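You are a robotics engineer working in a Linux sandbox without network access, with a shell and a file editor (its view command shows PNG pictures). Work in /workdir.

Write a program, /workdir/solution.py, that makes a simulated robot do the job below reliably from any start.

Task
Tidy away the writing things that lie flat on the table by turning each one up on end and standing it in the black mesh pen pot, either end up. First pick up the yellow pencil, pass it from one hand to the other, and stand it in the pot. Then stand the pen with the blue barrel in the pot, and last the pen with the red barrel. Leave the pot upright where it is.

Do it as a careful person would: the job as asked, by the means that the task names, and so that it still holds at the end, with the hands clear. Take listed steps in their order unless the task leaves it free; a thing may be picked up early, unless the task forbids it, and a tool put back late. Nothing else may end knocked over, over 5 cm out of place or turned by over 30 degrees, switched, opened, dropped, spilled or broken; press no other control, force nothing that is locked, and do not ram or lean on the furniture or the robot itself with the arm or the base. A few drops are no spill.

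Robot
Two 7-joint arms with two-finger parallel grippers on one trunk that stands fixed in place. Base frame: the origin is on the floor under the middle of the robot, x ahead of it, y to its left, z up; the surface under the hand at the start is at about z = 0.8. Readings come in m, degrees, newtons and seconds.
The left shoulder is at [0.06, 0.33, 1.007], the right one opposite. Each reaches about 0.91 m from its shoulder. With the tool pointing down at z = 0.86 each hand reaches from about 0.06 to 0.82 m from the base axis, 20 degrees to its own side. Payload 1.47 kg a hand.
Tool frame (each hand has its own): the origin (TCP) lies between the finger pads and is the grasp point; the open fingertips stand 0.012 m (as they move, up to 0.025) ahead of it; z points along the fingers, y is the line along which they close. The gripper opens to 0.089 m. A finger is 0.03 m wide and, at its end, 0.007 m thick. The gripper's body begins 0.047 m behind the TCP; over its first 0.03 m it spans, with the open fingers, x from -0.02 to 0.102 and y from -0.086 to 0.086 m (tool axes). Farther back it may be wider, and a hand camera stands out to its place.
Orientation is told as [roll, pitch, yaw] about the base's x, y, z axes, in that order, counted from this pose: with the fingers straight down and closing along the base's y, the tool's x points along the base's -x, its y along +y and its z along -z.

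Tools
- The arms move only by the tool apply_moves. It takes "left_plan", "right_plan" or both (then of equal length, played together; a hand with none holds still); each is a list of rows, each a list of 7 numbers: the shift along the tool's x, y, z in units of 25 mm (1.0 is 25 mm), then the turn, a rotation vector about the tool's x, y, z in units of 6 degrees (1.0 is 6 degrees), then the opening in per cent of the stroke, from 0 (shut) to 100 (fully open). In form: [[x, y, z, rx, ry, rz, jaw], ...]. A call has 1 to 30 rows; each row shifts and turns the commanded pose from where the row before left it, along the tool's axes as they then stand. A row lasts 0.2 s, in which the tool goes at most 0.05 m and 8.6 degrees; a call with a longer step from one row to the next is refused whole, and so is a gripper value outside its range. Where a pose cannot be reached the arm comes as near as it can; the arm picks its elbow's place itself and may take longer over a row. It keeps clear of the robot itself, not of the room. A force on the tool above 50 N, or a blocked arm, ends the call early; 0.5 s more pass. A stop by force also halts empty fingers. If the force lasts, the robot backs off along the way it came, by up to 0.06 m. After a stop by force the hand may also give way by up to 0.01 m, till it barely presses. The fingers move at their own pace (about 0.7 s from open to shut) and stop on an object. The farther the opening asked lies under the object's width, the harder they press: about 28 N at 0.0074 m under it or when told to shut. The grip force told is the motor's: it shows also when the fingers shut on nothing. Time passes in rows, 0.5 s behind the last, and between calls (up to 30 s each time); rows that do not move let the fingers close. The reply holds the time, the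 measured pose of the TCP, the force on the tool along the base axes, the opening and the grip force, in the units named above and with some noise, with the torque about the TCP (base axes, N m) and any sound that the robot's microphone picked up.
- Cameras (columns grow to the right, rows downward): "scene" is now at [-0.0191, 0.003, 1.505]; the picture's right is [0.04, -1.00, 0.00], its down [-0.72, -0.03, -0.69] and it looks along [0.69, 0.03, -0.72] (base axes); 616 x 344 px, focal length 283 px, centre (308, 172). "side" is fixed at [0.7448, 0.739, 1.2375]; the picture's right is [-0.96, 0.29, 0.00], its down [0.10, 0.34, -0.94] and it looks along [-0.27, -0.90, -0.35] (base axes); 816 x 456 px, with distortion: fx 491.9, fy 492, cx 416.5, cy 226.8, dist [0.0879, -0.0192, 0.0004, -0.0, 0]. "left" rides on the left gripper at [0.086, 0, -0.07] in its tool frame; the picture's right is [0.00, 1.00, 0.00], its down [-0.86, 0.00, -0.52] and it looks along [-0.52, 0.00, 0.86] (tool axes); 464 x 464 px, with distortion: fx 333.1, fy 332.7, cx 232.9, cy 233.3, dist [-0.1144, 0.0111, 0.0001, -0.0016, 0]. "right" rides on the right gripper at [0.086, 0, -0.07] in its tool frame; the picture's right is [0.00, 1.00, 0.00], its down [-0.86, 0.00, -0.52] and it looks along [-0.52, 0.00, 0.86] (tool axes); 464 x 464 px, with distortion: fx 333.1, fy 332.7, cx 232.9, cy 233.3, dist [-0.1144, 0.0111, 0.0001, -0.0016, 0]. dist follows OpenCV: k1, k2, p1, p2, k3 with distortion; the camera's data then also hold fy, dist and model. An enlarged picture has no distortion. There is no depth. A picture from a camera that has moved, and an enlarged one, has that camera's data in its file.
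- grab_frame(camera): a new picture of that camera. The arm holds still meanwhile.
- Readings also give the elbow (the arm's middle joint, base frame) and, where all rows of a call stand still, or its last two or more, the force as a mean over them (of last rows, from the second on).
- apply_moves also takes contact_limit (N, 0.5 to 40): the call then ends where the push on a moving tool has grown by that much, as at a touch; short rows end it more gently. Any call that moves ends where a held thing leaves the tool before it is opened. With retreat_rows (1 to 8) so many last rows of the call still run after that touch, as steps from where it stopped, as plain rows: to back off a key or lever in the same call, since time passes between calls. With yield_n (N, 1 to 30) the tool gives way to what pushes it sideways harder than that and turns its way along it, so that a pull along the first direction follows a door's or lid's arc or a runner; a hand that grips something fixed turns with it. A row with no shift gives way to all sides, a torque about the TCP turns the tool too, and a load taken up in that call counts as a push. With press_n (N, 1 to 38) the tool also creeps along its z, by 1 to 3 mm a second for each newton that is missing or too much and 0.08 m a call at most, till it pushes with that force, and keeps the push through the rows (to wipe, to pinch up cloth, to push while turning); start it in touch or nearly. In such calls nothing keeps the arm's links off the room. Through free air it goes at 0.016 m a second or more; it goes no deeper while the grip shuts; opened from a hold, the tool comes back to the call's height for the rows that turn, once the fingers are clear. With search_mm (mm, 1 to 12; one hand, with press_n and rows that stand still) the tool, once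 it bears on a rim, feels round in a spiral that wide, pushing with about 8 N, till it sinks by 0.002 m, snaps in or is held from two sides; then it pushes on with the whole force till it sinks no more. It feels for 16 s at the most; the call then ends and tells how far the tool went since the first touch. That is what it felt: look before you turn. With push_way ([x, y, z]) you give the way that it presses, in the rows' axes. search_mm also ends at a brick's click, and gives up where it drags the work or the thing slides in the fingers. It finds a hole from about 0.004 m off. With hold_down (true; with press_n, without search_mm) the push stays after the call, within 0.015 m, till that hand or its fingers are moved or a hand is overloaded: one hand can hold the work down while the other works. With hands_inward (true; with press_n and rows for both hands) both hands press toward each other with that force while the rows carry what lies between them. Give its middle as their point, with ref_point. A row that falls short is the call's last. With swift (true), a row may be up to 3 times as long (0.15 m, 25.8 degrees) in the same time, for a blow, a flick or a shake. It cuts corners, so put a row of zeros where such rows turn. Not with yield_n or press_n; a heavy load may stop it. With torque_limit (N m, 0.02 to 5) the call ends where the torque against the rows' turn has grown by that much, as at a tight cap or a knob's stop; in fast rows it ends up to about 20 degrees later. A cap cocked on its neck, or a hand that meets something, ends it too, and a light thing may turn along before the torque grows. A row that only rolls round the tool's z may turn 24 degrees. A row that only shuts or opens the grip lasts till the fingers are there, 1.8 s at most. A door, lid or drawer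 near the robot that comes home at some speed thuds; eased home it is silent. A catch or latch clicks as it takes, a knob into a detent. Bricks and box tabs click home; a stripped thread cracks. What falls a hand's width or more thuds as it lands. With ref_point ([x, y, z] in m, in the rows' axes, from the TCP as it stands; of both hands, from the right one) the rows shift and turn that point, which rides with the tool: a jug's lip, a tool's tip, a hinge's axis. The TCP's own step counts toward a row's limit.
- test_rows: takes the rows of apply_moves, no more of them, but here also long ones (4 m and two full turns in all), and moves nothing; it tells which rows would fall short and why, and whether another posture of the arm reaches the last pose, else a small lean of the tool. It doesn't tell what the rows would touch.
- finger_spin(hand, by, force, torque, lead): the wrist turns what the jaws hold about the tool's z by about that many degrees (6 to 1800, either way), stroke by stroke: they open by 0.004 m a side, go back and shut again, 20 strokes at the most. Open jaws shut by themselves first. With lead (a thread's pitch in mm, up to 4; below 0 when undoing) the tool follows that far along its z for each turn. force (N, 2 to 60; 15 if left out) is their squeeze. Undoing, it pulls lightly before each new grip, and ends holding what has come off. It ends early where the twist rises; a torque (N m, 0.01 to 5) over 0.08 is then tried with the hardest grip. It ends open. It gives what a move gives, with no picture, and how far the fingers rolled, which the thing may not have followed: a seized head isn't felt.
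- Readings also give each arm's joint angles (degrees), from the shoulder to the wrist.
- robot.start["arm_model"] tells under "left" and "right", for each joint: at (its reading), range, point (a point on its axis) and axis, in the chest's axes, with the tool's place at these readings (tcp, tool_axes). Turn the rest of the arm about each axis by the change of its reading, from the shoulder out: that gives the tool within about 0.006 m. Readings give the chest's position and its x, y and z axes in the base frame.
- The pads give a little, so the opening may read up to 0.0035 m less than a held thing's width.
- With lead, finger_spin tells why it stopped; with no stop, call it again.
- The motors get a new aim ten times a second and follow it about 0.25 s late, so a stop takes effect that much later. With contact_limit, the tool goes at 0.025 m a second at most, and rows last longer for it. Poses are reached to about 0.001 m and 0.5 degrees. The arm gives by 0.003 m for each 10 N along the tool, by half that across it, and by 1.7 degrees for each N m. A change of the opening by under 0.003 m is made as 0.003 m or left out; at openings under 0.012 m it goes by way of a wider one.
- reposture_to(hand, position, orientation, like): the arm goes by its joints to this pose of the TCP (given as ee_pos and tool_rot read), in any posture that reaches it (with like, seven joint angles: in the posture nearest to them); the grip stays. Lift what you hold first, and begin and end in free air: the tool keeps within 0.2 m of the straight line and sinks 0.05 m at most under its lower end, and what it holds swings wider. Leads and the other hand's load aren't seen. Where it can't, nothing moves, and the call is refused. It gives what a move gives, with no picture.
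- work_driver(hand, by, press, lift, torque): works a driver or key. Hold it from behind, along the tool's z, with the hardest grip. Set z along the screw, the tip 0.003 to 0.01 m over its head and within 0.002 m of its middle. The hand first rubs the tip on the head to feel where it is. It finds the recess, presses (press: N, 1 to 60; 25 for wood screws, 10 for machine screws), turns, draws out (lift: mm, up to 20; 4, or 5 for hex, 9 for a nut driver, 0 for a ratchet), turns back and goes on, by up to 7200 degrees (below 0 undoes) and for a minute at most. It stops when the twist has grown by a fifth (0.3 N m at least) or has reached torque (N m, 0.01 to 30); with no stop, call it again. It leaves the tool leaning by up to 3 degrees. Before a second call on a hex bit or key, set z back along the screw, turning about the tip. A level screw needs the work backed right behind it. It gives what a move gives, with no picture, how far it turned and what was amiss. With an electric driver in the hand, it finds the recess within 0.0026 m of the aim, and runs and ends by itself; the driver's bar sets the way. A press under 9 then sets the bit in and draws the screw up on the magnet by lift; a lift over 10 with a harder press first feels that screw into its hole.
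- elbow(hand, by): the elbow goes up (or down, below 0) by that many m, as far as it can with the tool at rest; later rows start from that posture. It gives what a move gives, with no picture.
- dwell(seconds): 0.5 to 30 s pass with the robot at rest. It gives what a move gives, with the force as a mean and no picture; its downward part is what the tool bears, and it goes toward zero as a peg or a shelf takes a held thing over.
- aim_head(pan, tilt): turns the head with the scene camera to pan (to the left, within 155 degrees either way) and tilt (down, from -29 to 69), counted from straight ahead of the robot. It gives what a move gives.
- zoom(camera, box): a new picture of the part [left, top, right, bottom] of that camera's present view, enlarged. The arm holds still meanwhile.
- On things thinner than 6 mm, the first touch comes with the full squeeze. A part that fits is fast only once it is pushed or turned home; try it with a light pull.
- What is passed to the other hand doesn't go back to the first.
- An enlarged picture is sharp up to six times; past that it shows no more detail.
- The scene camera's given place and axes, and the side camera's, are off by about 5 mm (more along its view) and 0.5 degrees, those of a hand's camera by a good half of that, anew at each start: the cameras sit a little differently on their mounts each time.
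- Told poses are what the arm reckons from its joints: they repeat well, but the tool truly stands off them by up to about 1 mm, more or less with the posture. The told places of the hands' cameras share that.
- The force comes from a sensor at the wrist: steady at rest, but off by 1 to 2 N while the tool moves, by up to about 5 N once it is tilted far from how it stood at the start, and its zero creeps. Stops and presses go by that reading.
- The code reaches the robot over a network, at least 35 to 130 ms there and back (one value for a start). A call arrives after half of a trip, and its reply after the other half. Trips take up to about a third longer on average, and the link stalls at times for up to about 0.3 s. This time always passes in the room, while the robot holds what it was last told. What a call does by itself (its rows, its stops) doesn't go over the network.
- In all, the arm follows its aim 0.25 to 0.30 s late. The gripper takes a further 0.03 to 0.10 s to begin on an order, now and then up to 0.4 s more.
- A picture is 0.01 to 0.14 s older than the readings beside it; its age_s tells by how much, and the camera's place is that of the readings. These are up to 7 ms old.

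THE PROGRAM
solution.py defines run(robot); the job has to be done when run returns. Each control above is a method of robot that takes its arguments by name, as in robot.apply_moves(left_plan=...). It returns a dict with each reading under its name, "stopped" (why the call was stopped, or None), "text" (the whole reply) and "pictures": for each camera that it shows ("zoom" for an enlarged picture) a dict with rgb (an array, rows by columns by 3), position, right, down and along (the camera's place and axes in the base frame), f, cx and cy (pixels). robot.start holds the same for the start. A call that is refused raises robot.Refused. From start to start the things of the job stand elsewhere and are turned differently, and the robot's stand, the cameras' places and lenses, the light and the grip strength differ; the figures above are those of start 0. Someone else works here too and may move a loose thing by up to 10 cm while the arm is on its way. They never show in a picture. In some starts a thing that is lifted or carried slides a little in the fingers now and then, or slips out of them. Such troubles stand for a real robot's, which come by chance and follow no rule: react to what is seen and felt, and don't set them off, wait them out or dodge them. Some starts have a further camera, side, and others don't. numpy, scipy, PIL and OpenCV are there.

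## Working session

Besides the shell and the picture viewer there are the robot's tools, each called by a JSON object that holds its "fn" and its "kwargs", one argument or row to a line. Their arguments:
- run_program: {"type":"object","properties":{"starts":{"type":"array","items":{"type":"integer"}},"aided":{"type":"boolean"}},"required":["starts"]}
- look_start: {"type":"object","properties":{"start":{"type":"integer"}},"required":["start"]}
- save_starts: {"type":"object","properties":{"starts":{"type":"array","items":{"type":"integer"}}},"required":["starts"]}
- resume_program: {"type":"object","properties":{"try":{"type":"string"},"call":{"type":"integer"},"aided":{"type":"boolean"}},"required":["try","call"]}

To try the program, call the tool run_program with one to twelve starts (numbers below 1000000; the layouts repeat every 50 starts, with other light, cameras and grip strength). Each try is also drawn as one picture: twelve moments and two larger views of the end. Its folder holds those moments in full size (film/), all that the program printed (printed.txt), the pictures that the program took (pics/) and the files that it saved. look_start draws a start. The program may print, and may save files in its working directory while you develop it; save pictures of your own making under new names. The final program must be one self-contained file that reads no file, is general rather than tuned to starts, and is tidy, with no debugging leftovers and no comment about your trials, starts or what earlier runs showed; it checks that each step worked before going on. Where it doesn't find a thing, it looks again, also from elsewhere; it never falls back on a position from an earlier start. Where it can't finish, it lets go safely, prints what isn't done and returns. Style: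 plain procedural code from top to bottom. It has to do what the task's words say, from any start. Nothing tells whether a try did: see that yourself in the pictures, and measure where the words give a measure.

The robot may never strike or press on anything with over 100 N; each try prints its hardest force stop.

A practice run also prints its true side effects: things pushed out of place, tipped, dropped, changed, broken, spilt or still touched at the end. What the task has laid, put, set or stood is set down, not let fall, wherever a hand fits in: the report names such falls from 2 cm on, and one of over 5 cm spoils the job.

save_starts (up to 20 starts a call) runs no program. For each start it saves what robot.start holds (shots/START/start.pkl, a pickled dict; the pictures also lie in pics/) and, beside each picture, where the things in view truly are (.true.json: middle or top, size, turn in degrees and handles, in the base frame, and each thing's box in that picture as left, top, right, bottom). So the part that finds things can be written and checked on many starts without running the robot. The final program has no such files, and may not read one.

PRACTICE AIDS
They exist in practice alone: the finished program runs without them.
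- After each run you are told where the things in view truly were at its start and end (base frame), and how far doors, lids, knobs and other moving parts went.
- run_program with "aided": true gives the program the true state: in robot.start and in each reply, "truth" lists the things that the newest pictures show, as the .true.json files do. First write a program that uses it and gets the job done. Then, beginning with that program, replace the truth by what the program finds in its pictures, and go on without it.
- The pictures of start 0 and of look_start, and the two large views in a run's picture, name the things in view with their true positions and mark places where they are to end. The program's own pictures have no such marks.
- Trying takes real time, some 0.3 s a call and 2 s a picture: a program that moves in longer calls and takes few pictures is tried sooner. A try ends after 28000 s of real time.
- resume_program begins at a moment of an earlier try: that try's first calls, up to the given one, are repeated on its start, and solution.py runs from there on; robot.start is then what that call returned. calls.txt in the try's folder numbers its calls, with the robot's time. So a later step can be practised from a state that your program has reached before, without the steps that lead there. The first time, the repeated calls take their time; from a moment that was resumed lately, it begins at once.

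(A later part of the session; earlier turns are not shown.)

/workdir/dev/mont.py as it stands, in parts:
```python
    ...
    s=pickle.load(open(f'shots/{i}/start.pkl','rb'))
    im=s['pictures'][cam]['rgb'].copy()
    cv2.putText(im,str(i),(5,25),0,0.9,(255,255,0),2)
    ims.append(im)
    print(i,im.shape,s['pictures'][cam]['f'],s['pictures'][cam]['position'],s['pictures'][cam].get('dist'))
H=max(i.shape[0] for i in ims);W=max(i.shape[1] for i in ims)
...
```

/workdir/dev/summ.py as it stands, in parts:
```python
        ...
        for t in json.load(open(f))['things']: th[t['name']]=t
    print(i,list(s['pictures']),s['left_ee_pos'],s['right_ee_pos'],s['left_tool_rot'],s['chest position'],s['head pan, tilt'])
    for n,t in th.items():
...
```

View /workdir/dev/m1.png

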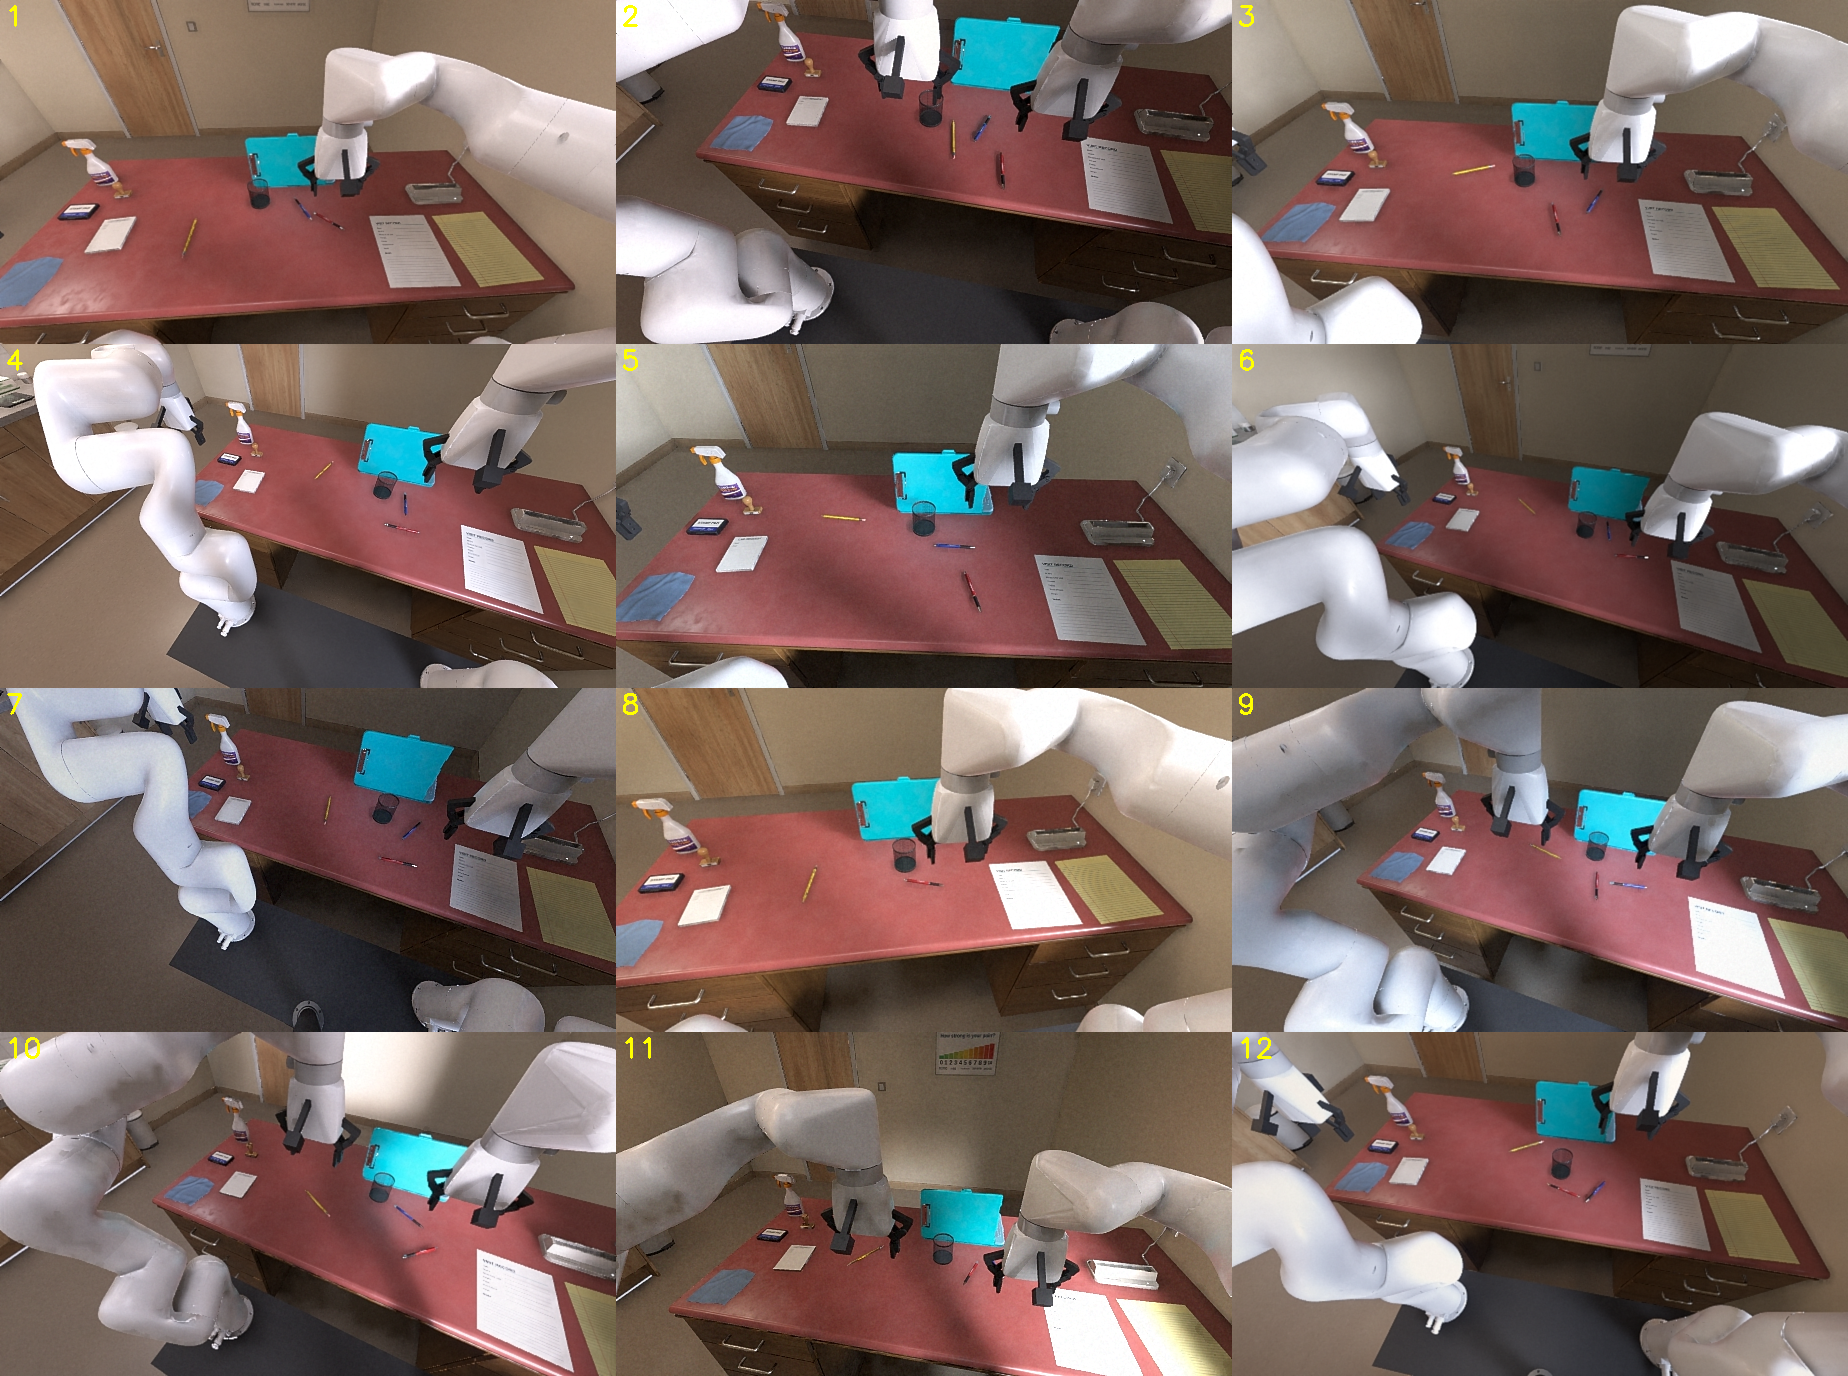

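View /workdir/dev/m2.png

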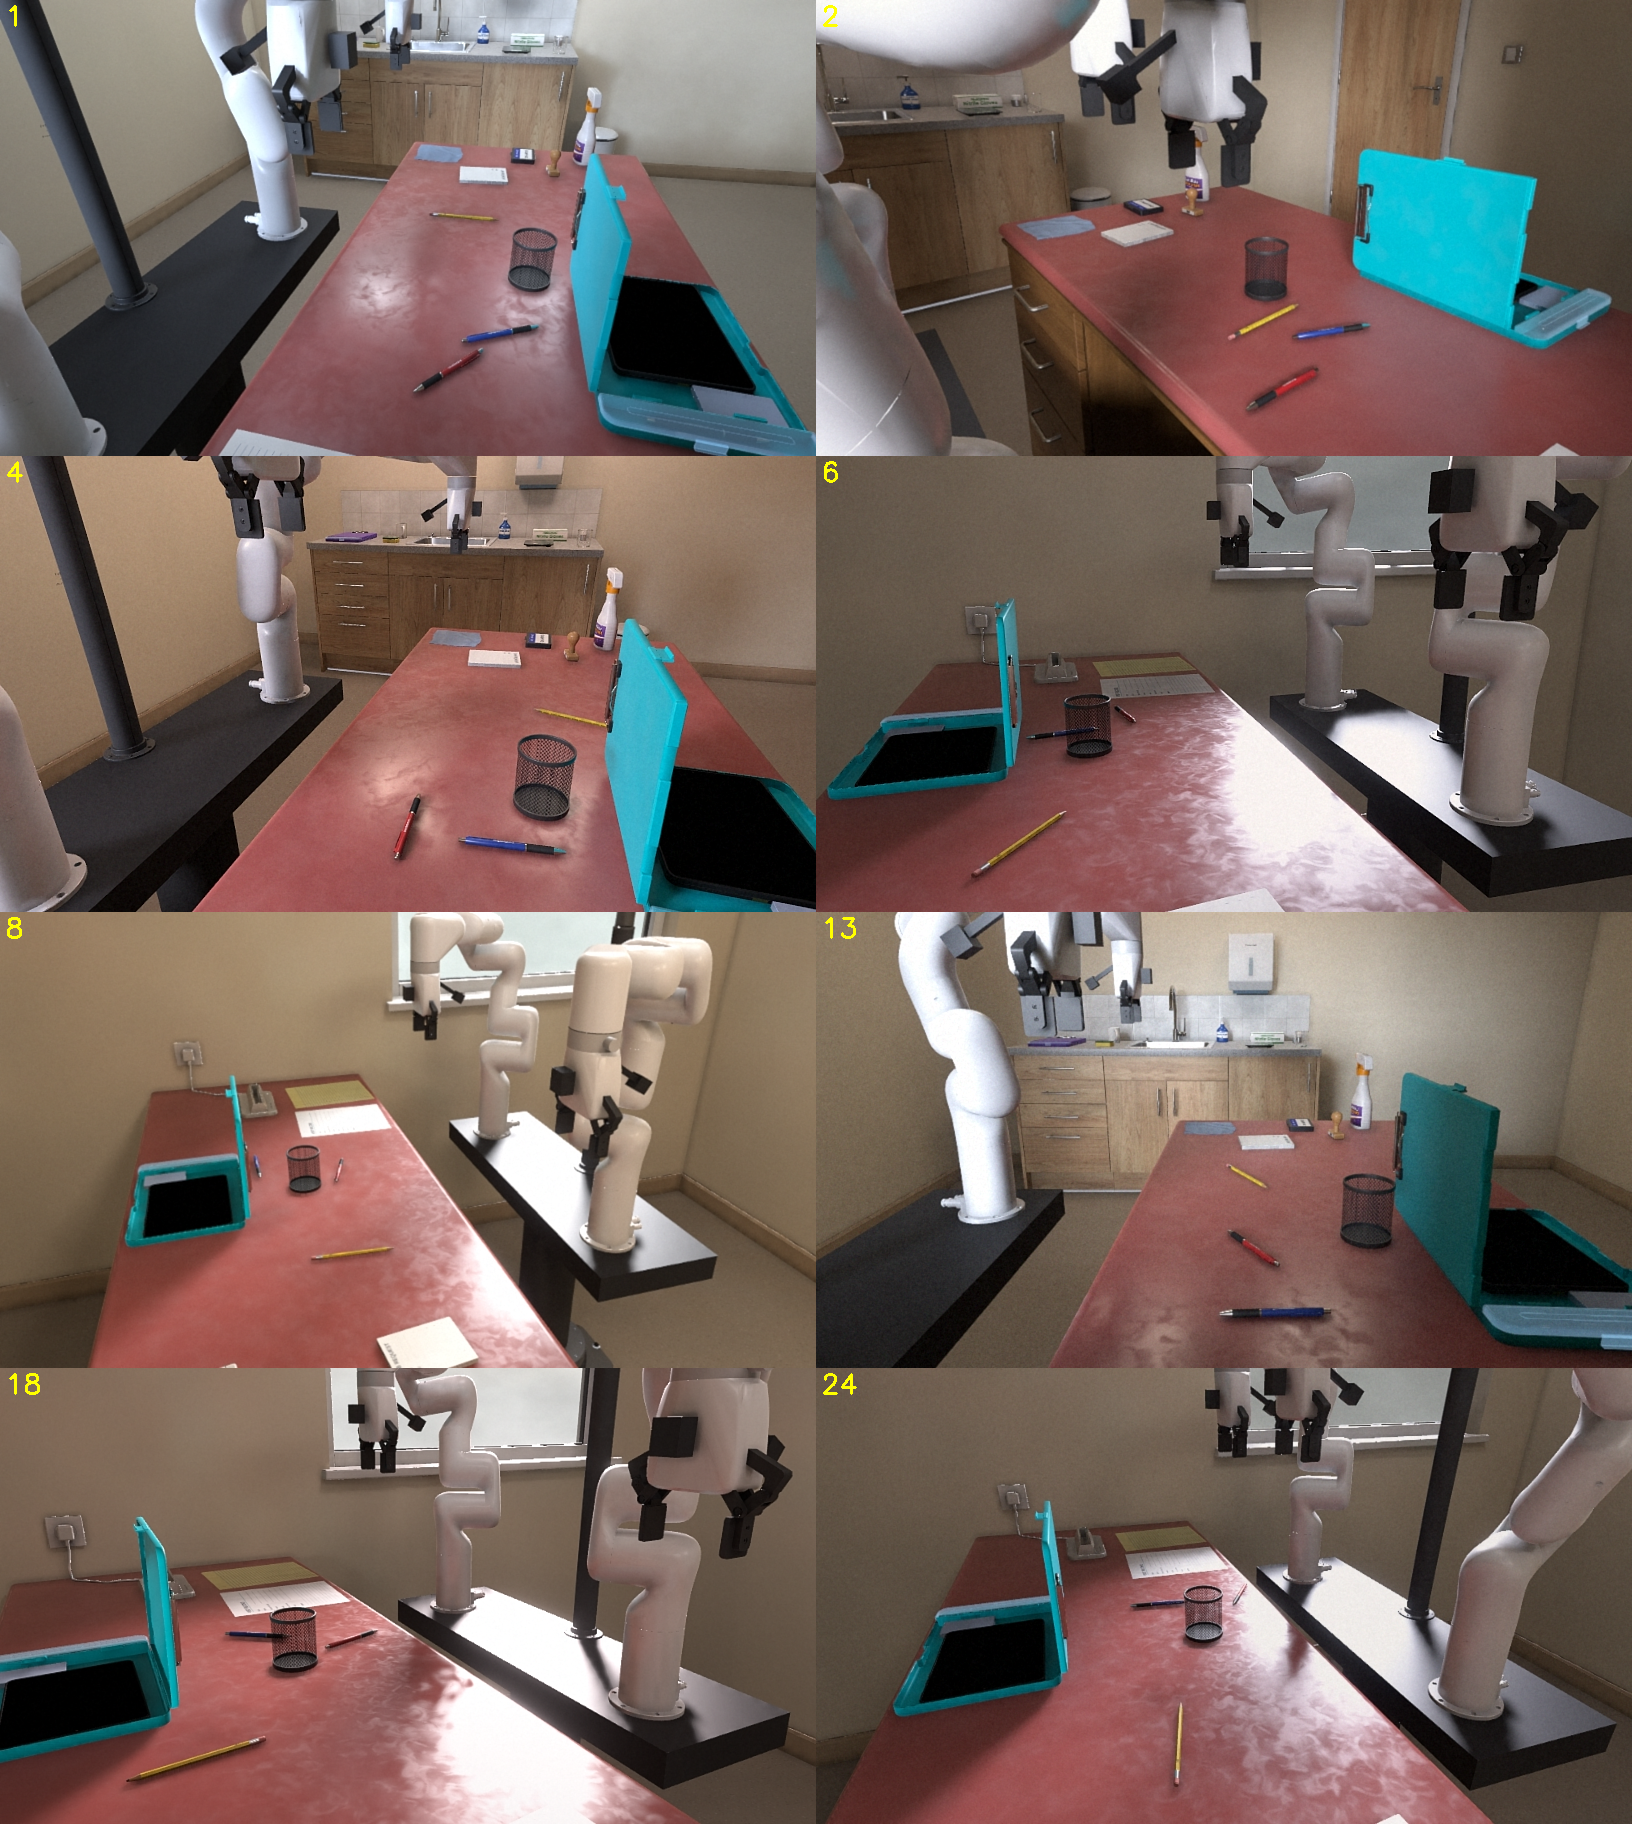

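View /workdir/dev/m3.png

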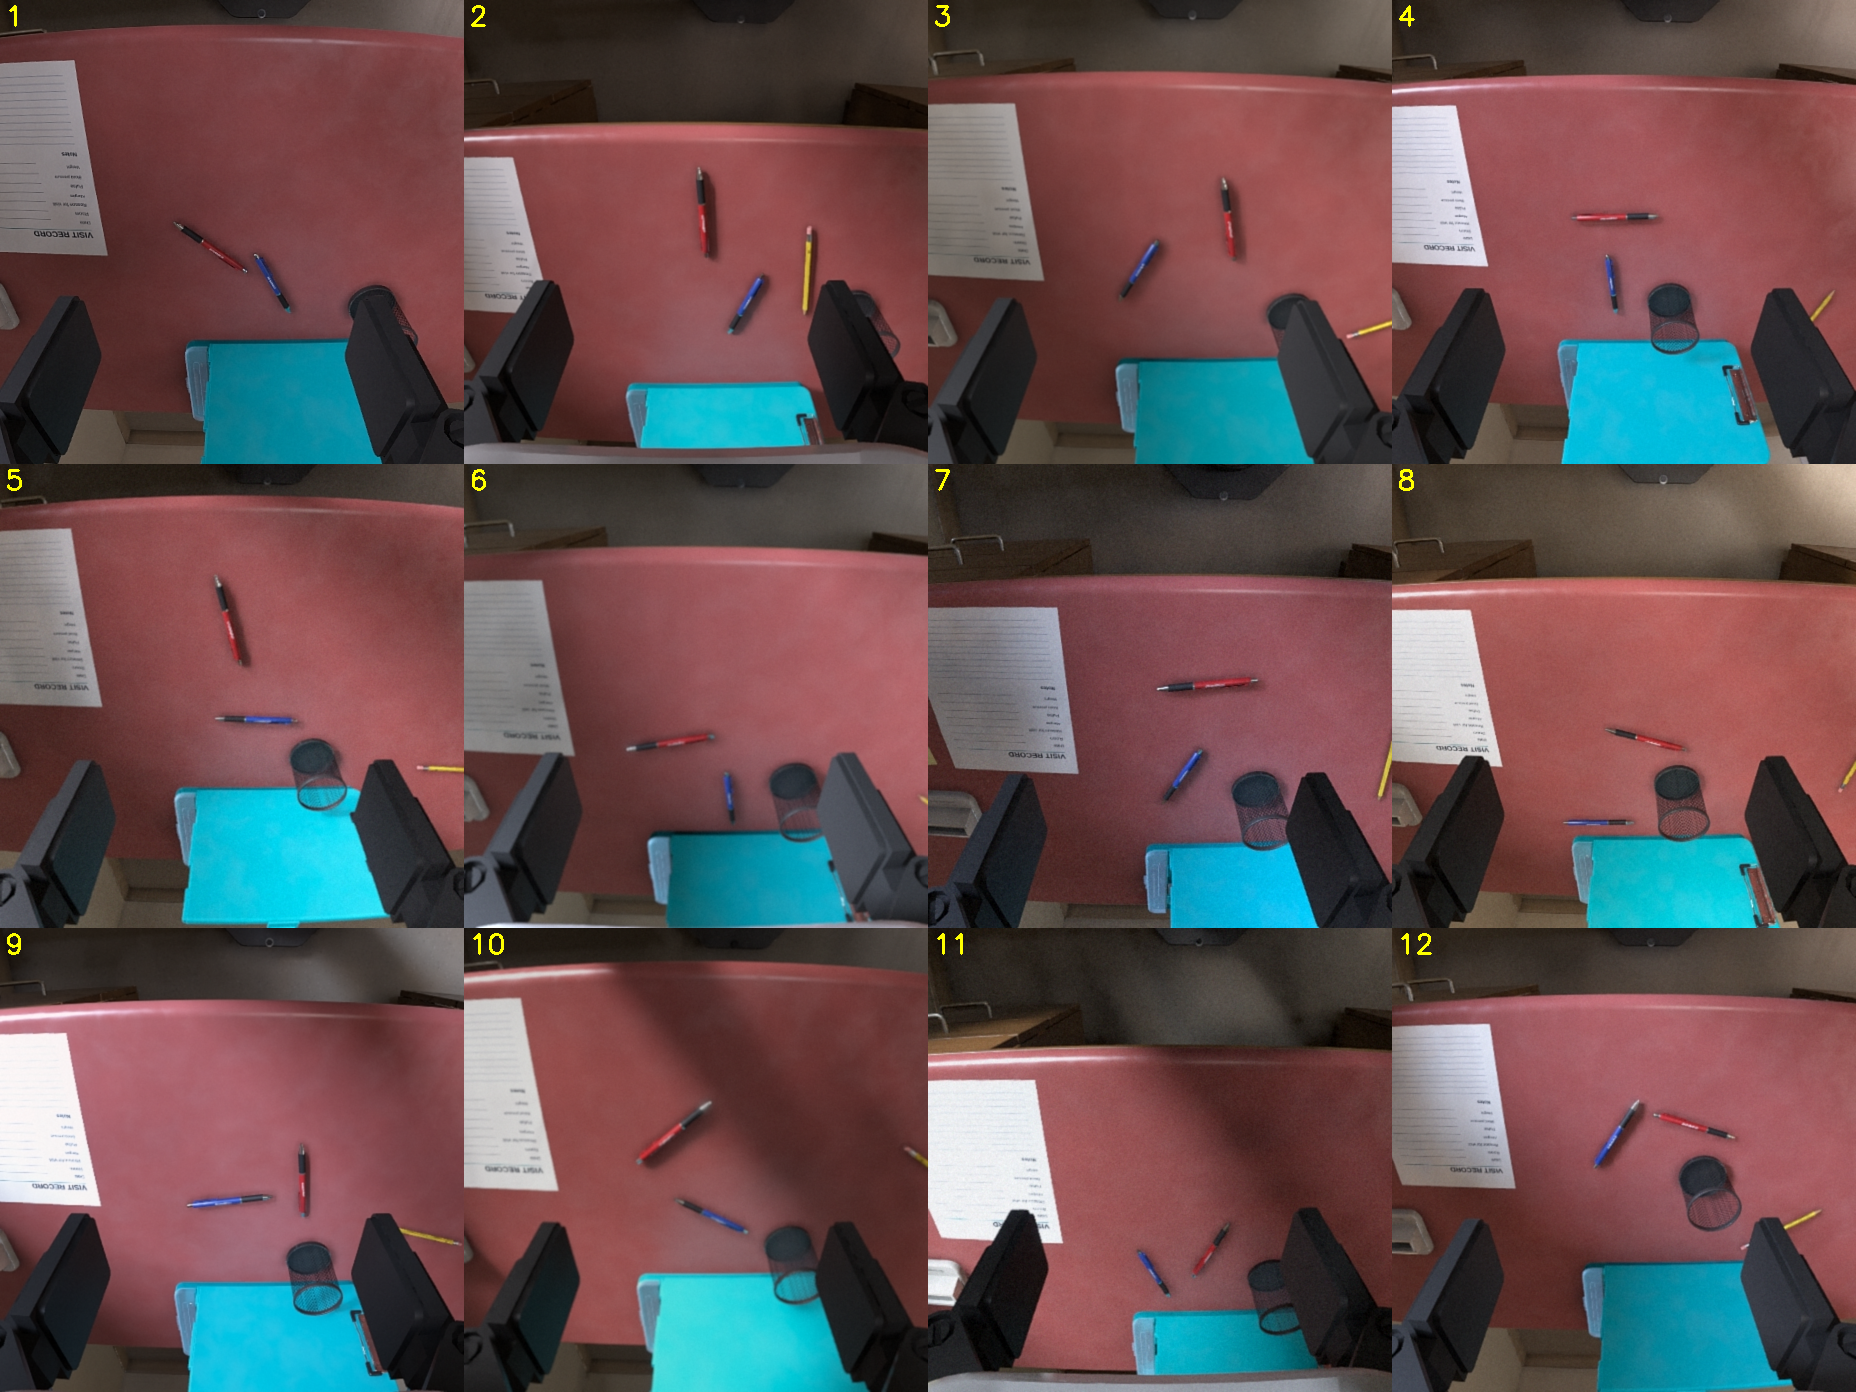

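```bash
cd /workdir; cat > solution.py <<'E'
import numpy as np, pickle, time
from scipy.spatial.transform import Rotation as Rot
R0=np.diag([-1.,1,-1])
def pose(s,h): return np.array(s[h+'_ee_pos']), Rot.from_euler('xyz',s[h+'_tool_rot'],degrees=True).as_matrix()@R0
def rows(p,R,p1,R1,jaw):
    rv=Rot.from_matrix(R.T@R1).as_rotvec()
    n=int(max(1,np.ceil(np.linalg.norm(p1-p)/0.04),np.ceil(np.degrees(np.linalg.norm(rv))/8)))
    out=[]
    for i in range(n):
        Ri=R@Rot.from_rotvec(rv*i/n).as_matrix()
        out.append([*(Ri.T@(p1-p)/n/0.025),*(np.degrees(rv)/n/6),jaw])
    return [[float(x) for x in r] for r in out]
def proj(c,P):
    d=np.asarray(P)-c['position']; z=d@c['along']
    return np.array([c['cx']+c['f']*(d@c['right'])/z, c['cy']+c['f']*(d@c['down'])/z])
def run(robot):
    log=[]
    def show(tag,r):
        print('==',tag,time.time()%1000); print(r['text']); print({k:(v if k not in('text','pictures') else None) for k,v in r.items()})
        for c,p in r.get('pictures',{}).items(): print(c,{a:(b if a!='rgb' else b.shape) for a,b in p.items()})
        log.append((tag,r)); return r
    s=robot.start
    print([x for x in dir(robot) if not x.startswith('_')]); print(s.get('truth'))
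    # left hand horizontal, right hand looks at it from above
    pl,Rl=pose(s,'left'); pr,Rr=pose(s,'right')
    s=show('r',robot.apply_moves(right_plan=rows(pr,Rr,np.array([0.35,-0.35,1.15]),Rr,100)))
    show('test',robot.test_rows(left_plan=[[-20,0,8,0,0,0,100],[0,0,0,0,0,20,100]]))
    show('test',robot.test_rows(left_plan=[[-2,0,2,0,0,0,100]]))
    side=robot.start['pictures']['side']
    P=np.array([0.55,0.1,1.15])
    v=side['position']-P; az=np.arctan2(v[1],v[0])
    for name,yaw,jaw in (('y',az-np.pi/2,100),('y',az-np.pi/2,10),('x',az,10),('x',az,35),('x',az,100)):
        pl,Rl=pose(s,'left')
        R=Rot.from_euler('z',yaw).as_matrix()@R0
        s=show('mv',robot.apply_moves(left_plan=rows(pl,Rl,P,R,jaw)+[[0,0,0,0,0,0,jaw]]*3))
        u=proj(side,P+[0,0,0.06])
        show('zoom%s%d'%(name,jaw),robot.zoom(camera='side',box=[int(u[0]-100),max(0,int(u[1]-100)),int(u[0]+100),int(u[1]+100)]))
    show('head',robot.aim_head(pan=0,tilt=48))
    show('grab',robot.grab_frame(camera='scene'))
    show('zs',robot.zoom(camera='scene',box=[208,116,408,228]))
    show('zs',robot.zoom(camera='scene',box=[280,150,340,210]))
    show('zl',robot.zoom(camera='left',box=[0,0,464,464]))
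    show('zl',robot.zoom(camera='left',box=[116,116,348,348]))
    show('rep',robot.reposture_to(hand='right',position=[0.5,-0.2,1.0],orientation=[0,0,-150]))
    pickle.dump(log,open('log.pkl','wb'))
E
```

```text
(no output)
```

{"fn": "run_program", "kwargs": {
  "starts": [0],
  "aided": true
}}

```text
start 0: the program ran to its end; ended at 18 s after 20 calls; force stops 0; side effects: none; picture: runs/003_start0/film.png
truly, at the start (base frame, m): pencil middle [0.618, 0.167, 0.804], turned 76.0 degrees; pen pot middle [0.732, 0.156, 0.849], turned -95.0 degrees; blue ballpoint pen middle [0.652, -0.016, 0.805], turned -98.0 degrees; red ballpoint pen middle [0.546, -0.093, 0.805], turned -76.0 degrees; red pen button middle [0.528, -0.025, 0.805], slid to -0.0 (shut 0.0, open 0.005)
truly, at the end (base frame, m): pencil middle [0.618, 0.167, 0.804], turned 76.0 degrees; pen pot middle [0.732, 0.156, 0.849], turned -95.0 degrees; blue ballpoint pen middle [0.652, -0.016, 0.805], turned -98.0 degrees; red ballpoint pen middle [0.546, -0.093, 0.805], turned -76.0 degrees; red pen button middle [0.528, -0.025, 0.805], slid to -0.0 (shut 0.0, open 0.005); visit form middle [0.495, -0.442, 0.8], its own corners [[0.359, -0.329, 0.8], [0.352, -0.545, 0.801], [0.631, -0.555, 0.8], [0.638, -0.339, 0.8]], 100% lying open; teal clipboard latch middle [0.826, -0.048, 1.063], turned to -0.0 degrees (shut 0.0, open 30.0); teal clipboard clip middle [0.81, 0.097, 0.941], turned to -0.0 degrees (shut 0.0, open 50.0); blue pen button middle [0.66, 0.053, 0.805], slid to -0.0 (shut 0.0, open 0.005); teal clipboard lid middle [0.815, -0.025, 0.941], turned to 91.1 degrees (shut 0.0, open 110.0)
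truly, parts that move: red pen button slides from 0 (shut) to 5 (open) mm: -0 at the start, -0 to -0 on the way, -0 at the end; teal clipboard latch turns from 0 (shut) to 30 (open) degrees: -0 at the start, -0 to -0 on the way, -0 at the end; teal clipboard clip turns from 0 (shut) to 50 (open) degrees: -0 at the start, -0 to -0 on the way, -0 at the end; teal clipboard lid turns from 0 (shut) to 110 (open) degrees: 91.1 at the start, 91.1 to 91.1 on the way, 91.1 at the end; blue pen button slides from 0 (shut) to 5 (open) mm: -0 at the start, -0 to -0 on the way, -0 at the end
t_joint angles': [45.9, 18.8, -28.7, 64.6, 9.0, 98.6, -87.2], 'left_elbow': [0.1741, 0.2491, 1.2699], 'right_ee_pos': [0.5002, -0.2005, 0.9999], 'right_tool_rot': [-0.1, -0.2, -149.9], 'right_contact_force': [-0.2, -0.1, -0.1], 'right_wrist_torque': [0.0, -0.03, 0.01], 'right_gripper_width': 0.0888, 'right_grasp_force': 0.0, 'right_joint angles': [14.0, -3.0, 2.4, 114.8, 0.2, 68.4, -13.8], 'right_elbow': [0.095, -0.3191, 1.3021], 'chest position': [-0.0001, 0.0001, 1.0068], 'chest axes': [[1.0, 0.0, 0.0], [0.0, 1.0, 0.0], [0.0, 0.0, 1.0]], 'head pan, tilt': [-0.1, 48.0], 'truth': [{'name': 'pencil', 'centre': [0.618, 0.167, 0.804], 'size': [0.172, 0.008, 0.008], 'yaw': 76.0, 'tilt': 0, 'foot_top_z': [0.8, 0.808]}, {'name': 'pen pot', 'centre': [0.732, 0.156, 0.849], 'size': [0.08, 0.08, 0.098], 'yaw': -95.0, 'tilt': 0, 'foot_top_z': [0.8, 0.898]}, {'name': 'blue ballpoint pen', 'centre': [0.652, -0.016, 0.805], 'size': [0.13, 0.012, 0.01], 'yaw': -98.0, 'tilt': 0, 'foot_top_z': [0.8, 0.81]}, {'name': 'red ballpoint pen', 'centre': [0.546, -0.093, 0.805], 'size': [0.13, 0.012, 0.01], 'yaw': -76.0, 'tilt': 0, 'foot_top_z': [0.8, 0.81]}, {'name': 'red pen button', 'centre': [0.528, -0.025, 0.805],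 'handles': [[0.526, -0.021, 0.805]], 'moves': 'slides', 'axis': [0.25, -0.97, 0.0], 'now': -0.0, 'shut_open': [0.0, 0.005]}, {'name': 'visit form', 'centre': [0.495, -0.442, 0.8], 'corners': [[0.638, -0.339, 0.8], [0.359, -0.329, 0.8], [0.352, -0.545, 0.801], [0.631, -0.555, 0.8]], 'top_z': 0.801, 'own_corners': [[0.359, -0.329, 0.8], [0.352, -0.545, 0.801], [0.631, -0.555, 0.8], [0.638, -0.339, 0.8]], 'lies_open': 1.0}, {'name': 'teal clipboard latch', 'centre': [0.826, -0.048, 1.063], 'handles': [[0.833, -0.048, 1.068]], 'moves': 'turns', 'axis': [0.0, -1.0, 0.0], 'pivot': [0.815, -0.048, 1.059], 'now': -0.0, 'shut_open': [0.0, 30.0]}, {'name': 'teal clipboard clip', 'centre': [0.81, 0.097, 0.941], 'handles': [[0.805, 0.092, 0.941]], 'moves': 'turns', 'axis': [0.02, 0.0, -1.0], 'pivot': [0.808, 0.122, 0.941], 'now': -0.0, 'shut_open': [0.0, 50.0]}, {'name': 'blue pen button', 'centre': [0.66, 0.053, 0.805], 'handles': [[0.661, 0.058, 0.805]], 'moves': 'slides', 'axis': [-0.14, -0.99, 0.0], 'now': -0.0, 'shut_open': [0.0, 0.005]}, {'name': 'teal clipboard lid', 'centre': [0.815, -0.025, 0.941], 'handles': [[0.815, 0.031, 1.063]], 'moves': 'turns', 'axis': [0.0, -1.0, 0.0], 'pivot': [0.826, -0.025, 0.817], 'now': 91.1, 'shut_open': [0.0, 110.0]}], 'pictures': None}
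```

```bash
cd /workdir; ls runs/003_start0 runs/003_start0/pics runs/003_start0/film; cat runs/003_start0/calls.txt | cut -c1-150; python3 -c "
import pickle
for tag,r in pickle.load(open('runs/003_start0/log.pkl','rb')):
    print('==',tag)
    if tag in('r','test','rep','grab','zs'): print(r['text'][:900], [k for k in r])
    else: print(r.get('t'),r.get('left_ee_pos'),r.get('left_tool_rot'),r.get('left_gripper_width'),r.get('left_joint angles'))
    for c,p in r.get('pictures',{}).items(): print(c,p['rgb'].shape,p['f'],p['cx'],p['cy'],p['along'])
"; grep '^==' runs/003_start0/printed.txt
```

```text
runs/003_start0:
calls.txt
film
film.png
log.pkl
pics
printed.txt
solution.py

runs/003_start0/film:
00_0s.png
01_0s.png
02_6s.png
03_6s.png
04_6s.png
05_11s.png
06_11s.png
07_14s.png
08_14s.png
09_14s.png
10_18s.png
11_18s.png

runs/003_start0/pics:
000_left.json
000_left.png
000_right.json
000_right.png
000_scene.json
000_scene.png
000_side.json
000_side.png
005_zoom.json
005_zoom.png
008_zoom.json
008_zoom.png
010_zoom.json
010_zoom.png
013_zoom.json
013_zoom.png
015_zoom.json
015_zoom.png
017_scene.json
017_scene.png
018_zoom.json
018_zoom.png
019_zoom.json
019_zoom.png
020_zoom.json
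020_zoom.png
021_zoom.json
021_zoom.png
1 2.0 s apply_moves
2 2.1 s test_rows
3 2.1 s test_rows
4 4.5 s apply_moves
5 4.6 s zoom
6 6.0 s apply_moves
7 6.1 s zoom
8 9.7 s apply_moves
9 9.8 s zoom
10 11.2 s apply_moves
11 11.2 s zoom
12 12.7 s apply_moves
13 12.7 s zoom
14 13.8 s aim_head
15 13.9 s grab_frame
16 13.9 s zoom
17 14.0 s zoom
18 14.1 s zoom
19 14.2 s zoom
20 17.9 s reposture_to
== r
t: 2.0
left_ee_pos: [0.3577, 0.1599, 1.1283]
left_tool_rot: [0.0, 0.0, 0.0]
left_contact_force: [-0.1, 0.0, 0.1]
left_wrist_torque: [0.0, -0.01, 0.0]
left_gripper_width: 0.0888
left_grasp_force: 0.0
left_joint angles: [59.5, -27.3, -21.4, 114.1, -9.6, 91.5, -140.0]
left_elbow: [0.03, 0.4178, 1.2899]
right_ee_pos: [0.3502, -0.3504, 1.1495]
right_tool_rot: [0.1, 0.0, 0.1]
right_contact_force: [-0.1, 0.4, -0.1]
right_wrist_torque: [-0.06, 0.0, 0.03]
right_gripper_width: 0.0888
right_grasp_force: 0.0
right_joint angles: [43.9, -40.6, -27.8, 115.9, -17.9, 100.8, -161.4]
right_elbow: [-0.0352, -0.455, 1.2602]
right joints allow a turn about the tool's z of: [360.0, -80.0]
chest position: [-0.0001, 0.0002, 1.0068]
chest axes: [[1.0, 0.0, 0.0], [0.0, 1.0, -0.0001], [0.0, 0.0001, 1.0]]
head pan, tilt: [2.1, 46.0] ['stopped', 'text', 't', 'left_ee_pos', 'left_tool_rot', 'left_contact_force', 'left_wrist_torque', 'left_gripper_width', 'left_grasp_force', 'left_joint angles', 'left_elbow', 'right_ee_pos', 'right_tool_rot', 'right_contact_force', 'right_wrist_torque', 'right_gripper_width', 'right_grasp_force', 'right_joint angles', 'right_elbow', "right joints allow a turn about the tool's z of", 'chest position', 'chest axes', 'head pan, tilt', 'truth', 'pictures']
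== test
left hand would fall short: row 1, 2 (row 1: the arm is stretched; short by 0.143 m and 0.0 degrees; no clear posture reaches the last pose from here) ['stopped', 'text', 'left hand would fall short', 'truth', 'pictures']
== test
every row is in reach ['stopped', 'text', 'every row is in reach', 'truth', 'pictures']
== mv
4.5 [0.5498, 0.1005, 1.15] [0.2, 0.0, -17.2] 0.0888 [38.4, 18.0, -18.1, 64.3, 5.4, 98.5, -175.3]
== zoomy100
None None None None None
zoom (453, 816, 3) 1378.5 401.0 625.0 [-0.2679 -0.8975 -0.3502]
== mv
6.0 [0.5499, 0.0996, 1.15] [-0.2, -0.1, -16.7] 0.0091 [38.3, 17.9, -18.1, 64.5, 5.7, 98.3, -174.8]
== zoomy10
None None None None None
zoom (453, 816, 3) 1378.5 401.0 625.0 [-0.2679 -0.8975 -0.3502]
== mv
9.7 [0.5501, 0.0995, 1.1501] [-0.1, -0.1, 73.0] 0.0091 [43.4, 18.5, -25.1, 64.4, 7.7, 98.5, -86.4]
== zoomx10
None None None None None
zoom (453, 816, 3) 1378.5 401.0 625.0 [-0.2679 -0.8975 -0.3502]
== mv
11.2 [0.5502, 0.0995, 1.1501] [0.3, 0.1, 73.0] 0.0312 [43.0, 19.1, -25.1, 63.5, 8.2, 99.3, -86.6]
== zoomx35
None None None None None
zoom (453, 816, 3) 1378.5 401.0 625.0 [-0.2679 -0.8975 -0.3502]
== mv
12.7 [0.5496, 0.1005, 1.1498] [0.0, 0.0, 73.0] 0.0888 [45.9, 18.8, -28.8, 64.6, 9.0, 98.6, -87.2]
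== zoomx100
None None None None None
zoom (453, 816, 3) 1378.5 401.0 625.0 [-0.2679 -0.8975 -0.3502]
== head
13.8 [0.5495, 0.1006, 1.1501] [0.0, 0.0, 73.0] 0.0888 [45.9, 18.8, -28.8, 64.6, 9.0, 98.6, -87.2]
== grab
taken ['stopped', 'text', 'taken', 'truth', 'pictures']
scene (344, 616, 3) 282.6 308.0 172.0 [ 0.6696 -0.0011 -0.7427]
== zs
3.07 times; it has an f, cx and cy of its own ['stopped', 'text', '3.07 times; it has an f, cx and cy of its own', 'truth', 'pictures']
zoom (344, 616, 3) 868.0 308.0 172.0 [ 0.6696 -0.0011 -0.7427]
== zs
5.73 times; it has an f, cx and cy of its own ['stopped', 'text', '5.73 times; it has an f, cx and cy of its own', 'truth', 'pictures']
zoom (344, 616, 3) 1620.2 296.5 126.1 [ 0.6696 -0.0011 -0.7427]
== zl
None None None None None
zoom (464, 464, 3) 289.0 231.3 233.5 [ 0.1509  0.4953 -0.8555]
== zl
None None None None None
zoom (464, 464, 3) 645.5 233.3 234.6 [ 0.1509  0.4954 -0.8555]
== rep
t: 17.9
left_ee_pos: [0.5495, 0.1006, 1.1501]
left_tool_rot: [0.0, 0.0, 73.0]
left_contact_force: [-0.1, 0.1, 0.2]
left_wrist_torque: [-0.02, 0.0, 0.0]
left_gripper_width: 0.0888
left_grasp_force: 0.0
left_joint angles: [45.9, 18.8, -28.7, 64.6, 9.0, 98.6, -87.2]
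left_elbow: [0.1741, 0.2491, 1.2699]
right_ee_pos: [0.5002, -0.2005, 0.9999]
right_tool_rot: [-0.1, -0.2, -149.9]
right_contact_force: [-0.2, -0.1, -0.1]
right_wrist_torque: [0.0, -0.03, 0.01]
right_gripper_width: 0.0888
right_grasp_force: 0.0
right_joint angles: [14.0, -3.0, 2.4, 114.8, 0.2, 68.4, -13.8]
right_elbow: [0.095, -0.3191, 1.3021]
chest position: [-0.0001, 0.0001, 1.0068]
chest axes: [[1.0, 0.0, 0.0], [0.0, 1.0, 0.0], [0.0, 0.0, 1.0]]
head pan, tilt: [-0.1, 48.0] ['stopped', 'text', 't', 'left_ee_pos', 'left_tool_rot', 'left_contact_force', 'left_wrist_torque', 'left_gripper_width', 'left_grasp_force', 'left_joint angles', 'left_elbow', 'right_ee_pos', 'right_tool_rot', 'right_contact_force', 'right_wrist_torque', 'right_gripper_width', 'right_grasp_force', 'right_joint angles', 'right_elbow', 'chest position', 'chest axes', 'head pan, tilt', 'truth', 'pictures']
== r 189.29679226875305
== test 189.72761154174805
== test 189.8420512676239
== mv 191.65963006019592
== zoomy100 192.41471076011658
== mv 193.48338270187378
== zoomy10 194.232408285141
== mv 196.97935557365417
== zoomx10 197.67997479438782
== mv 198.76634240150452
== zoomx35 199.52836513519287
== mv 200.60144925117493
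== zoomx100 201.27794408798218
== head 202.09212470054626
== grab 202.54780983924866
== zs 202.8972315788269
== zs 203.22903084754944
== zl 203.76509523391724
== zl 204.193297624588
== rep 207.21992206573486
```

```bash
cd /workdir; cat > dev/grip.py <<'E'
import pickle,cv2,numpy as np
from scipy.spatial.transform import Rotation as Rot
R0=np.diag([-1.,1,-1])
L=pickle.load(open('runs/003_start0/log.pkl','rb'))
outs=[]
for i,(tag,r) in enumerate(L):
    if tag.startswith('zoom'):
        s=L[i-1][1]; p=np.array(s['left_ee_pos']); R=Rot.from_euler('xyz',s['left_tool_rot'],degrees=True).as_matrix()@R0
        c=r['pictures']['zoom']; ax=0 if tag[4]=='y' else 1
        k=2.5
        a=np.arange(-120,120,1/k)/1000; z=np.arange(-180,40,1/k)/1000
        A,Z=np.meshgrid(a,z)
        P=p+A[...,None]*R[:,ax]+Z[...,None]*R[:,2]-c['position']
        d=P@c['along']; u=c['cx']+c['f']*(P@c['right'])/d; v=c['cy']+c['f']*(P@c['down'])/d
        im=cv2.remap(c['rgb'],u.astype('f4'),v.astype('f4'),cv2.INTER_LINEAR)
        im=(255*(im/255.)**0.6).astype('u1')
        for g in range(-120,121,20):
            x=int((g+120)*k); cv2.line(im,(x,0),(x,9999),(0,255,0) if g else (255,0,0),1); cv2.putText(im,str(g),(x,12),0,0.4,(0,0,255))
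        for g in range(-180,41,20):
            x=int((g+180)*k); cv2.line(im,(0,x),(9999,x),(0,255,0) if g else (255,0,0),1); cv2.putText(im,str(g),(0,x),0,0.4,(0,0,255))
        outs.append(im)
outs.append(cv2.resize(L[-3][1]['pictures']['zoom']['rgb'],outs[0].shape[1::-1]))
cv2.imwrite('dev/g.png',np.vstack([np.hstack(outs[:3]),np.hstack(outs[3:])])[...,::-1])
E
python3 dev/grip.py
```

```text
(no output)
```

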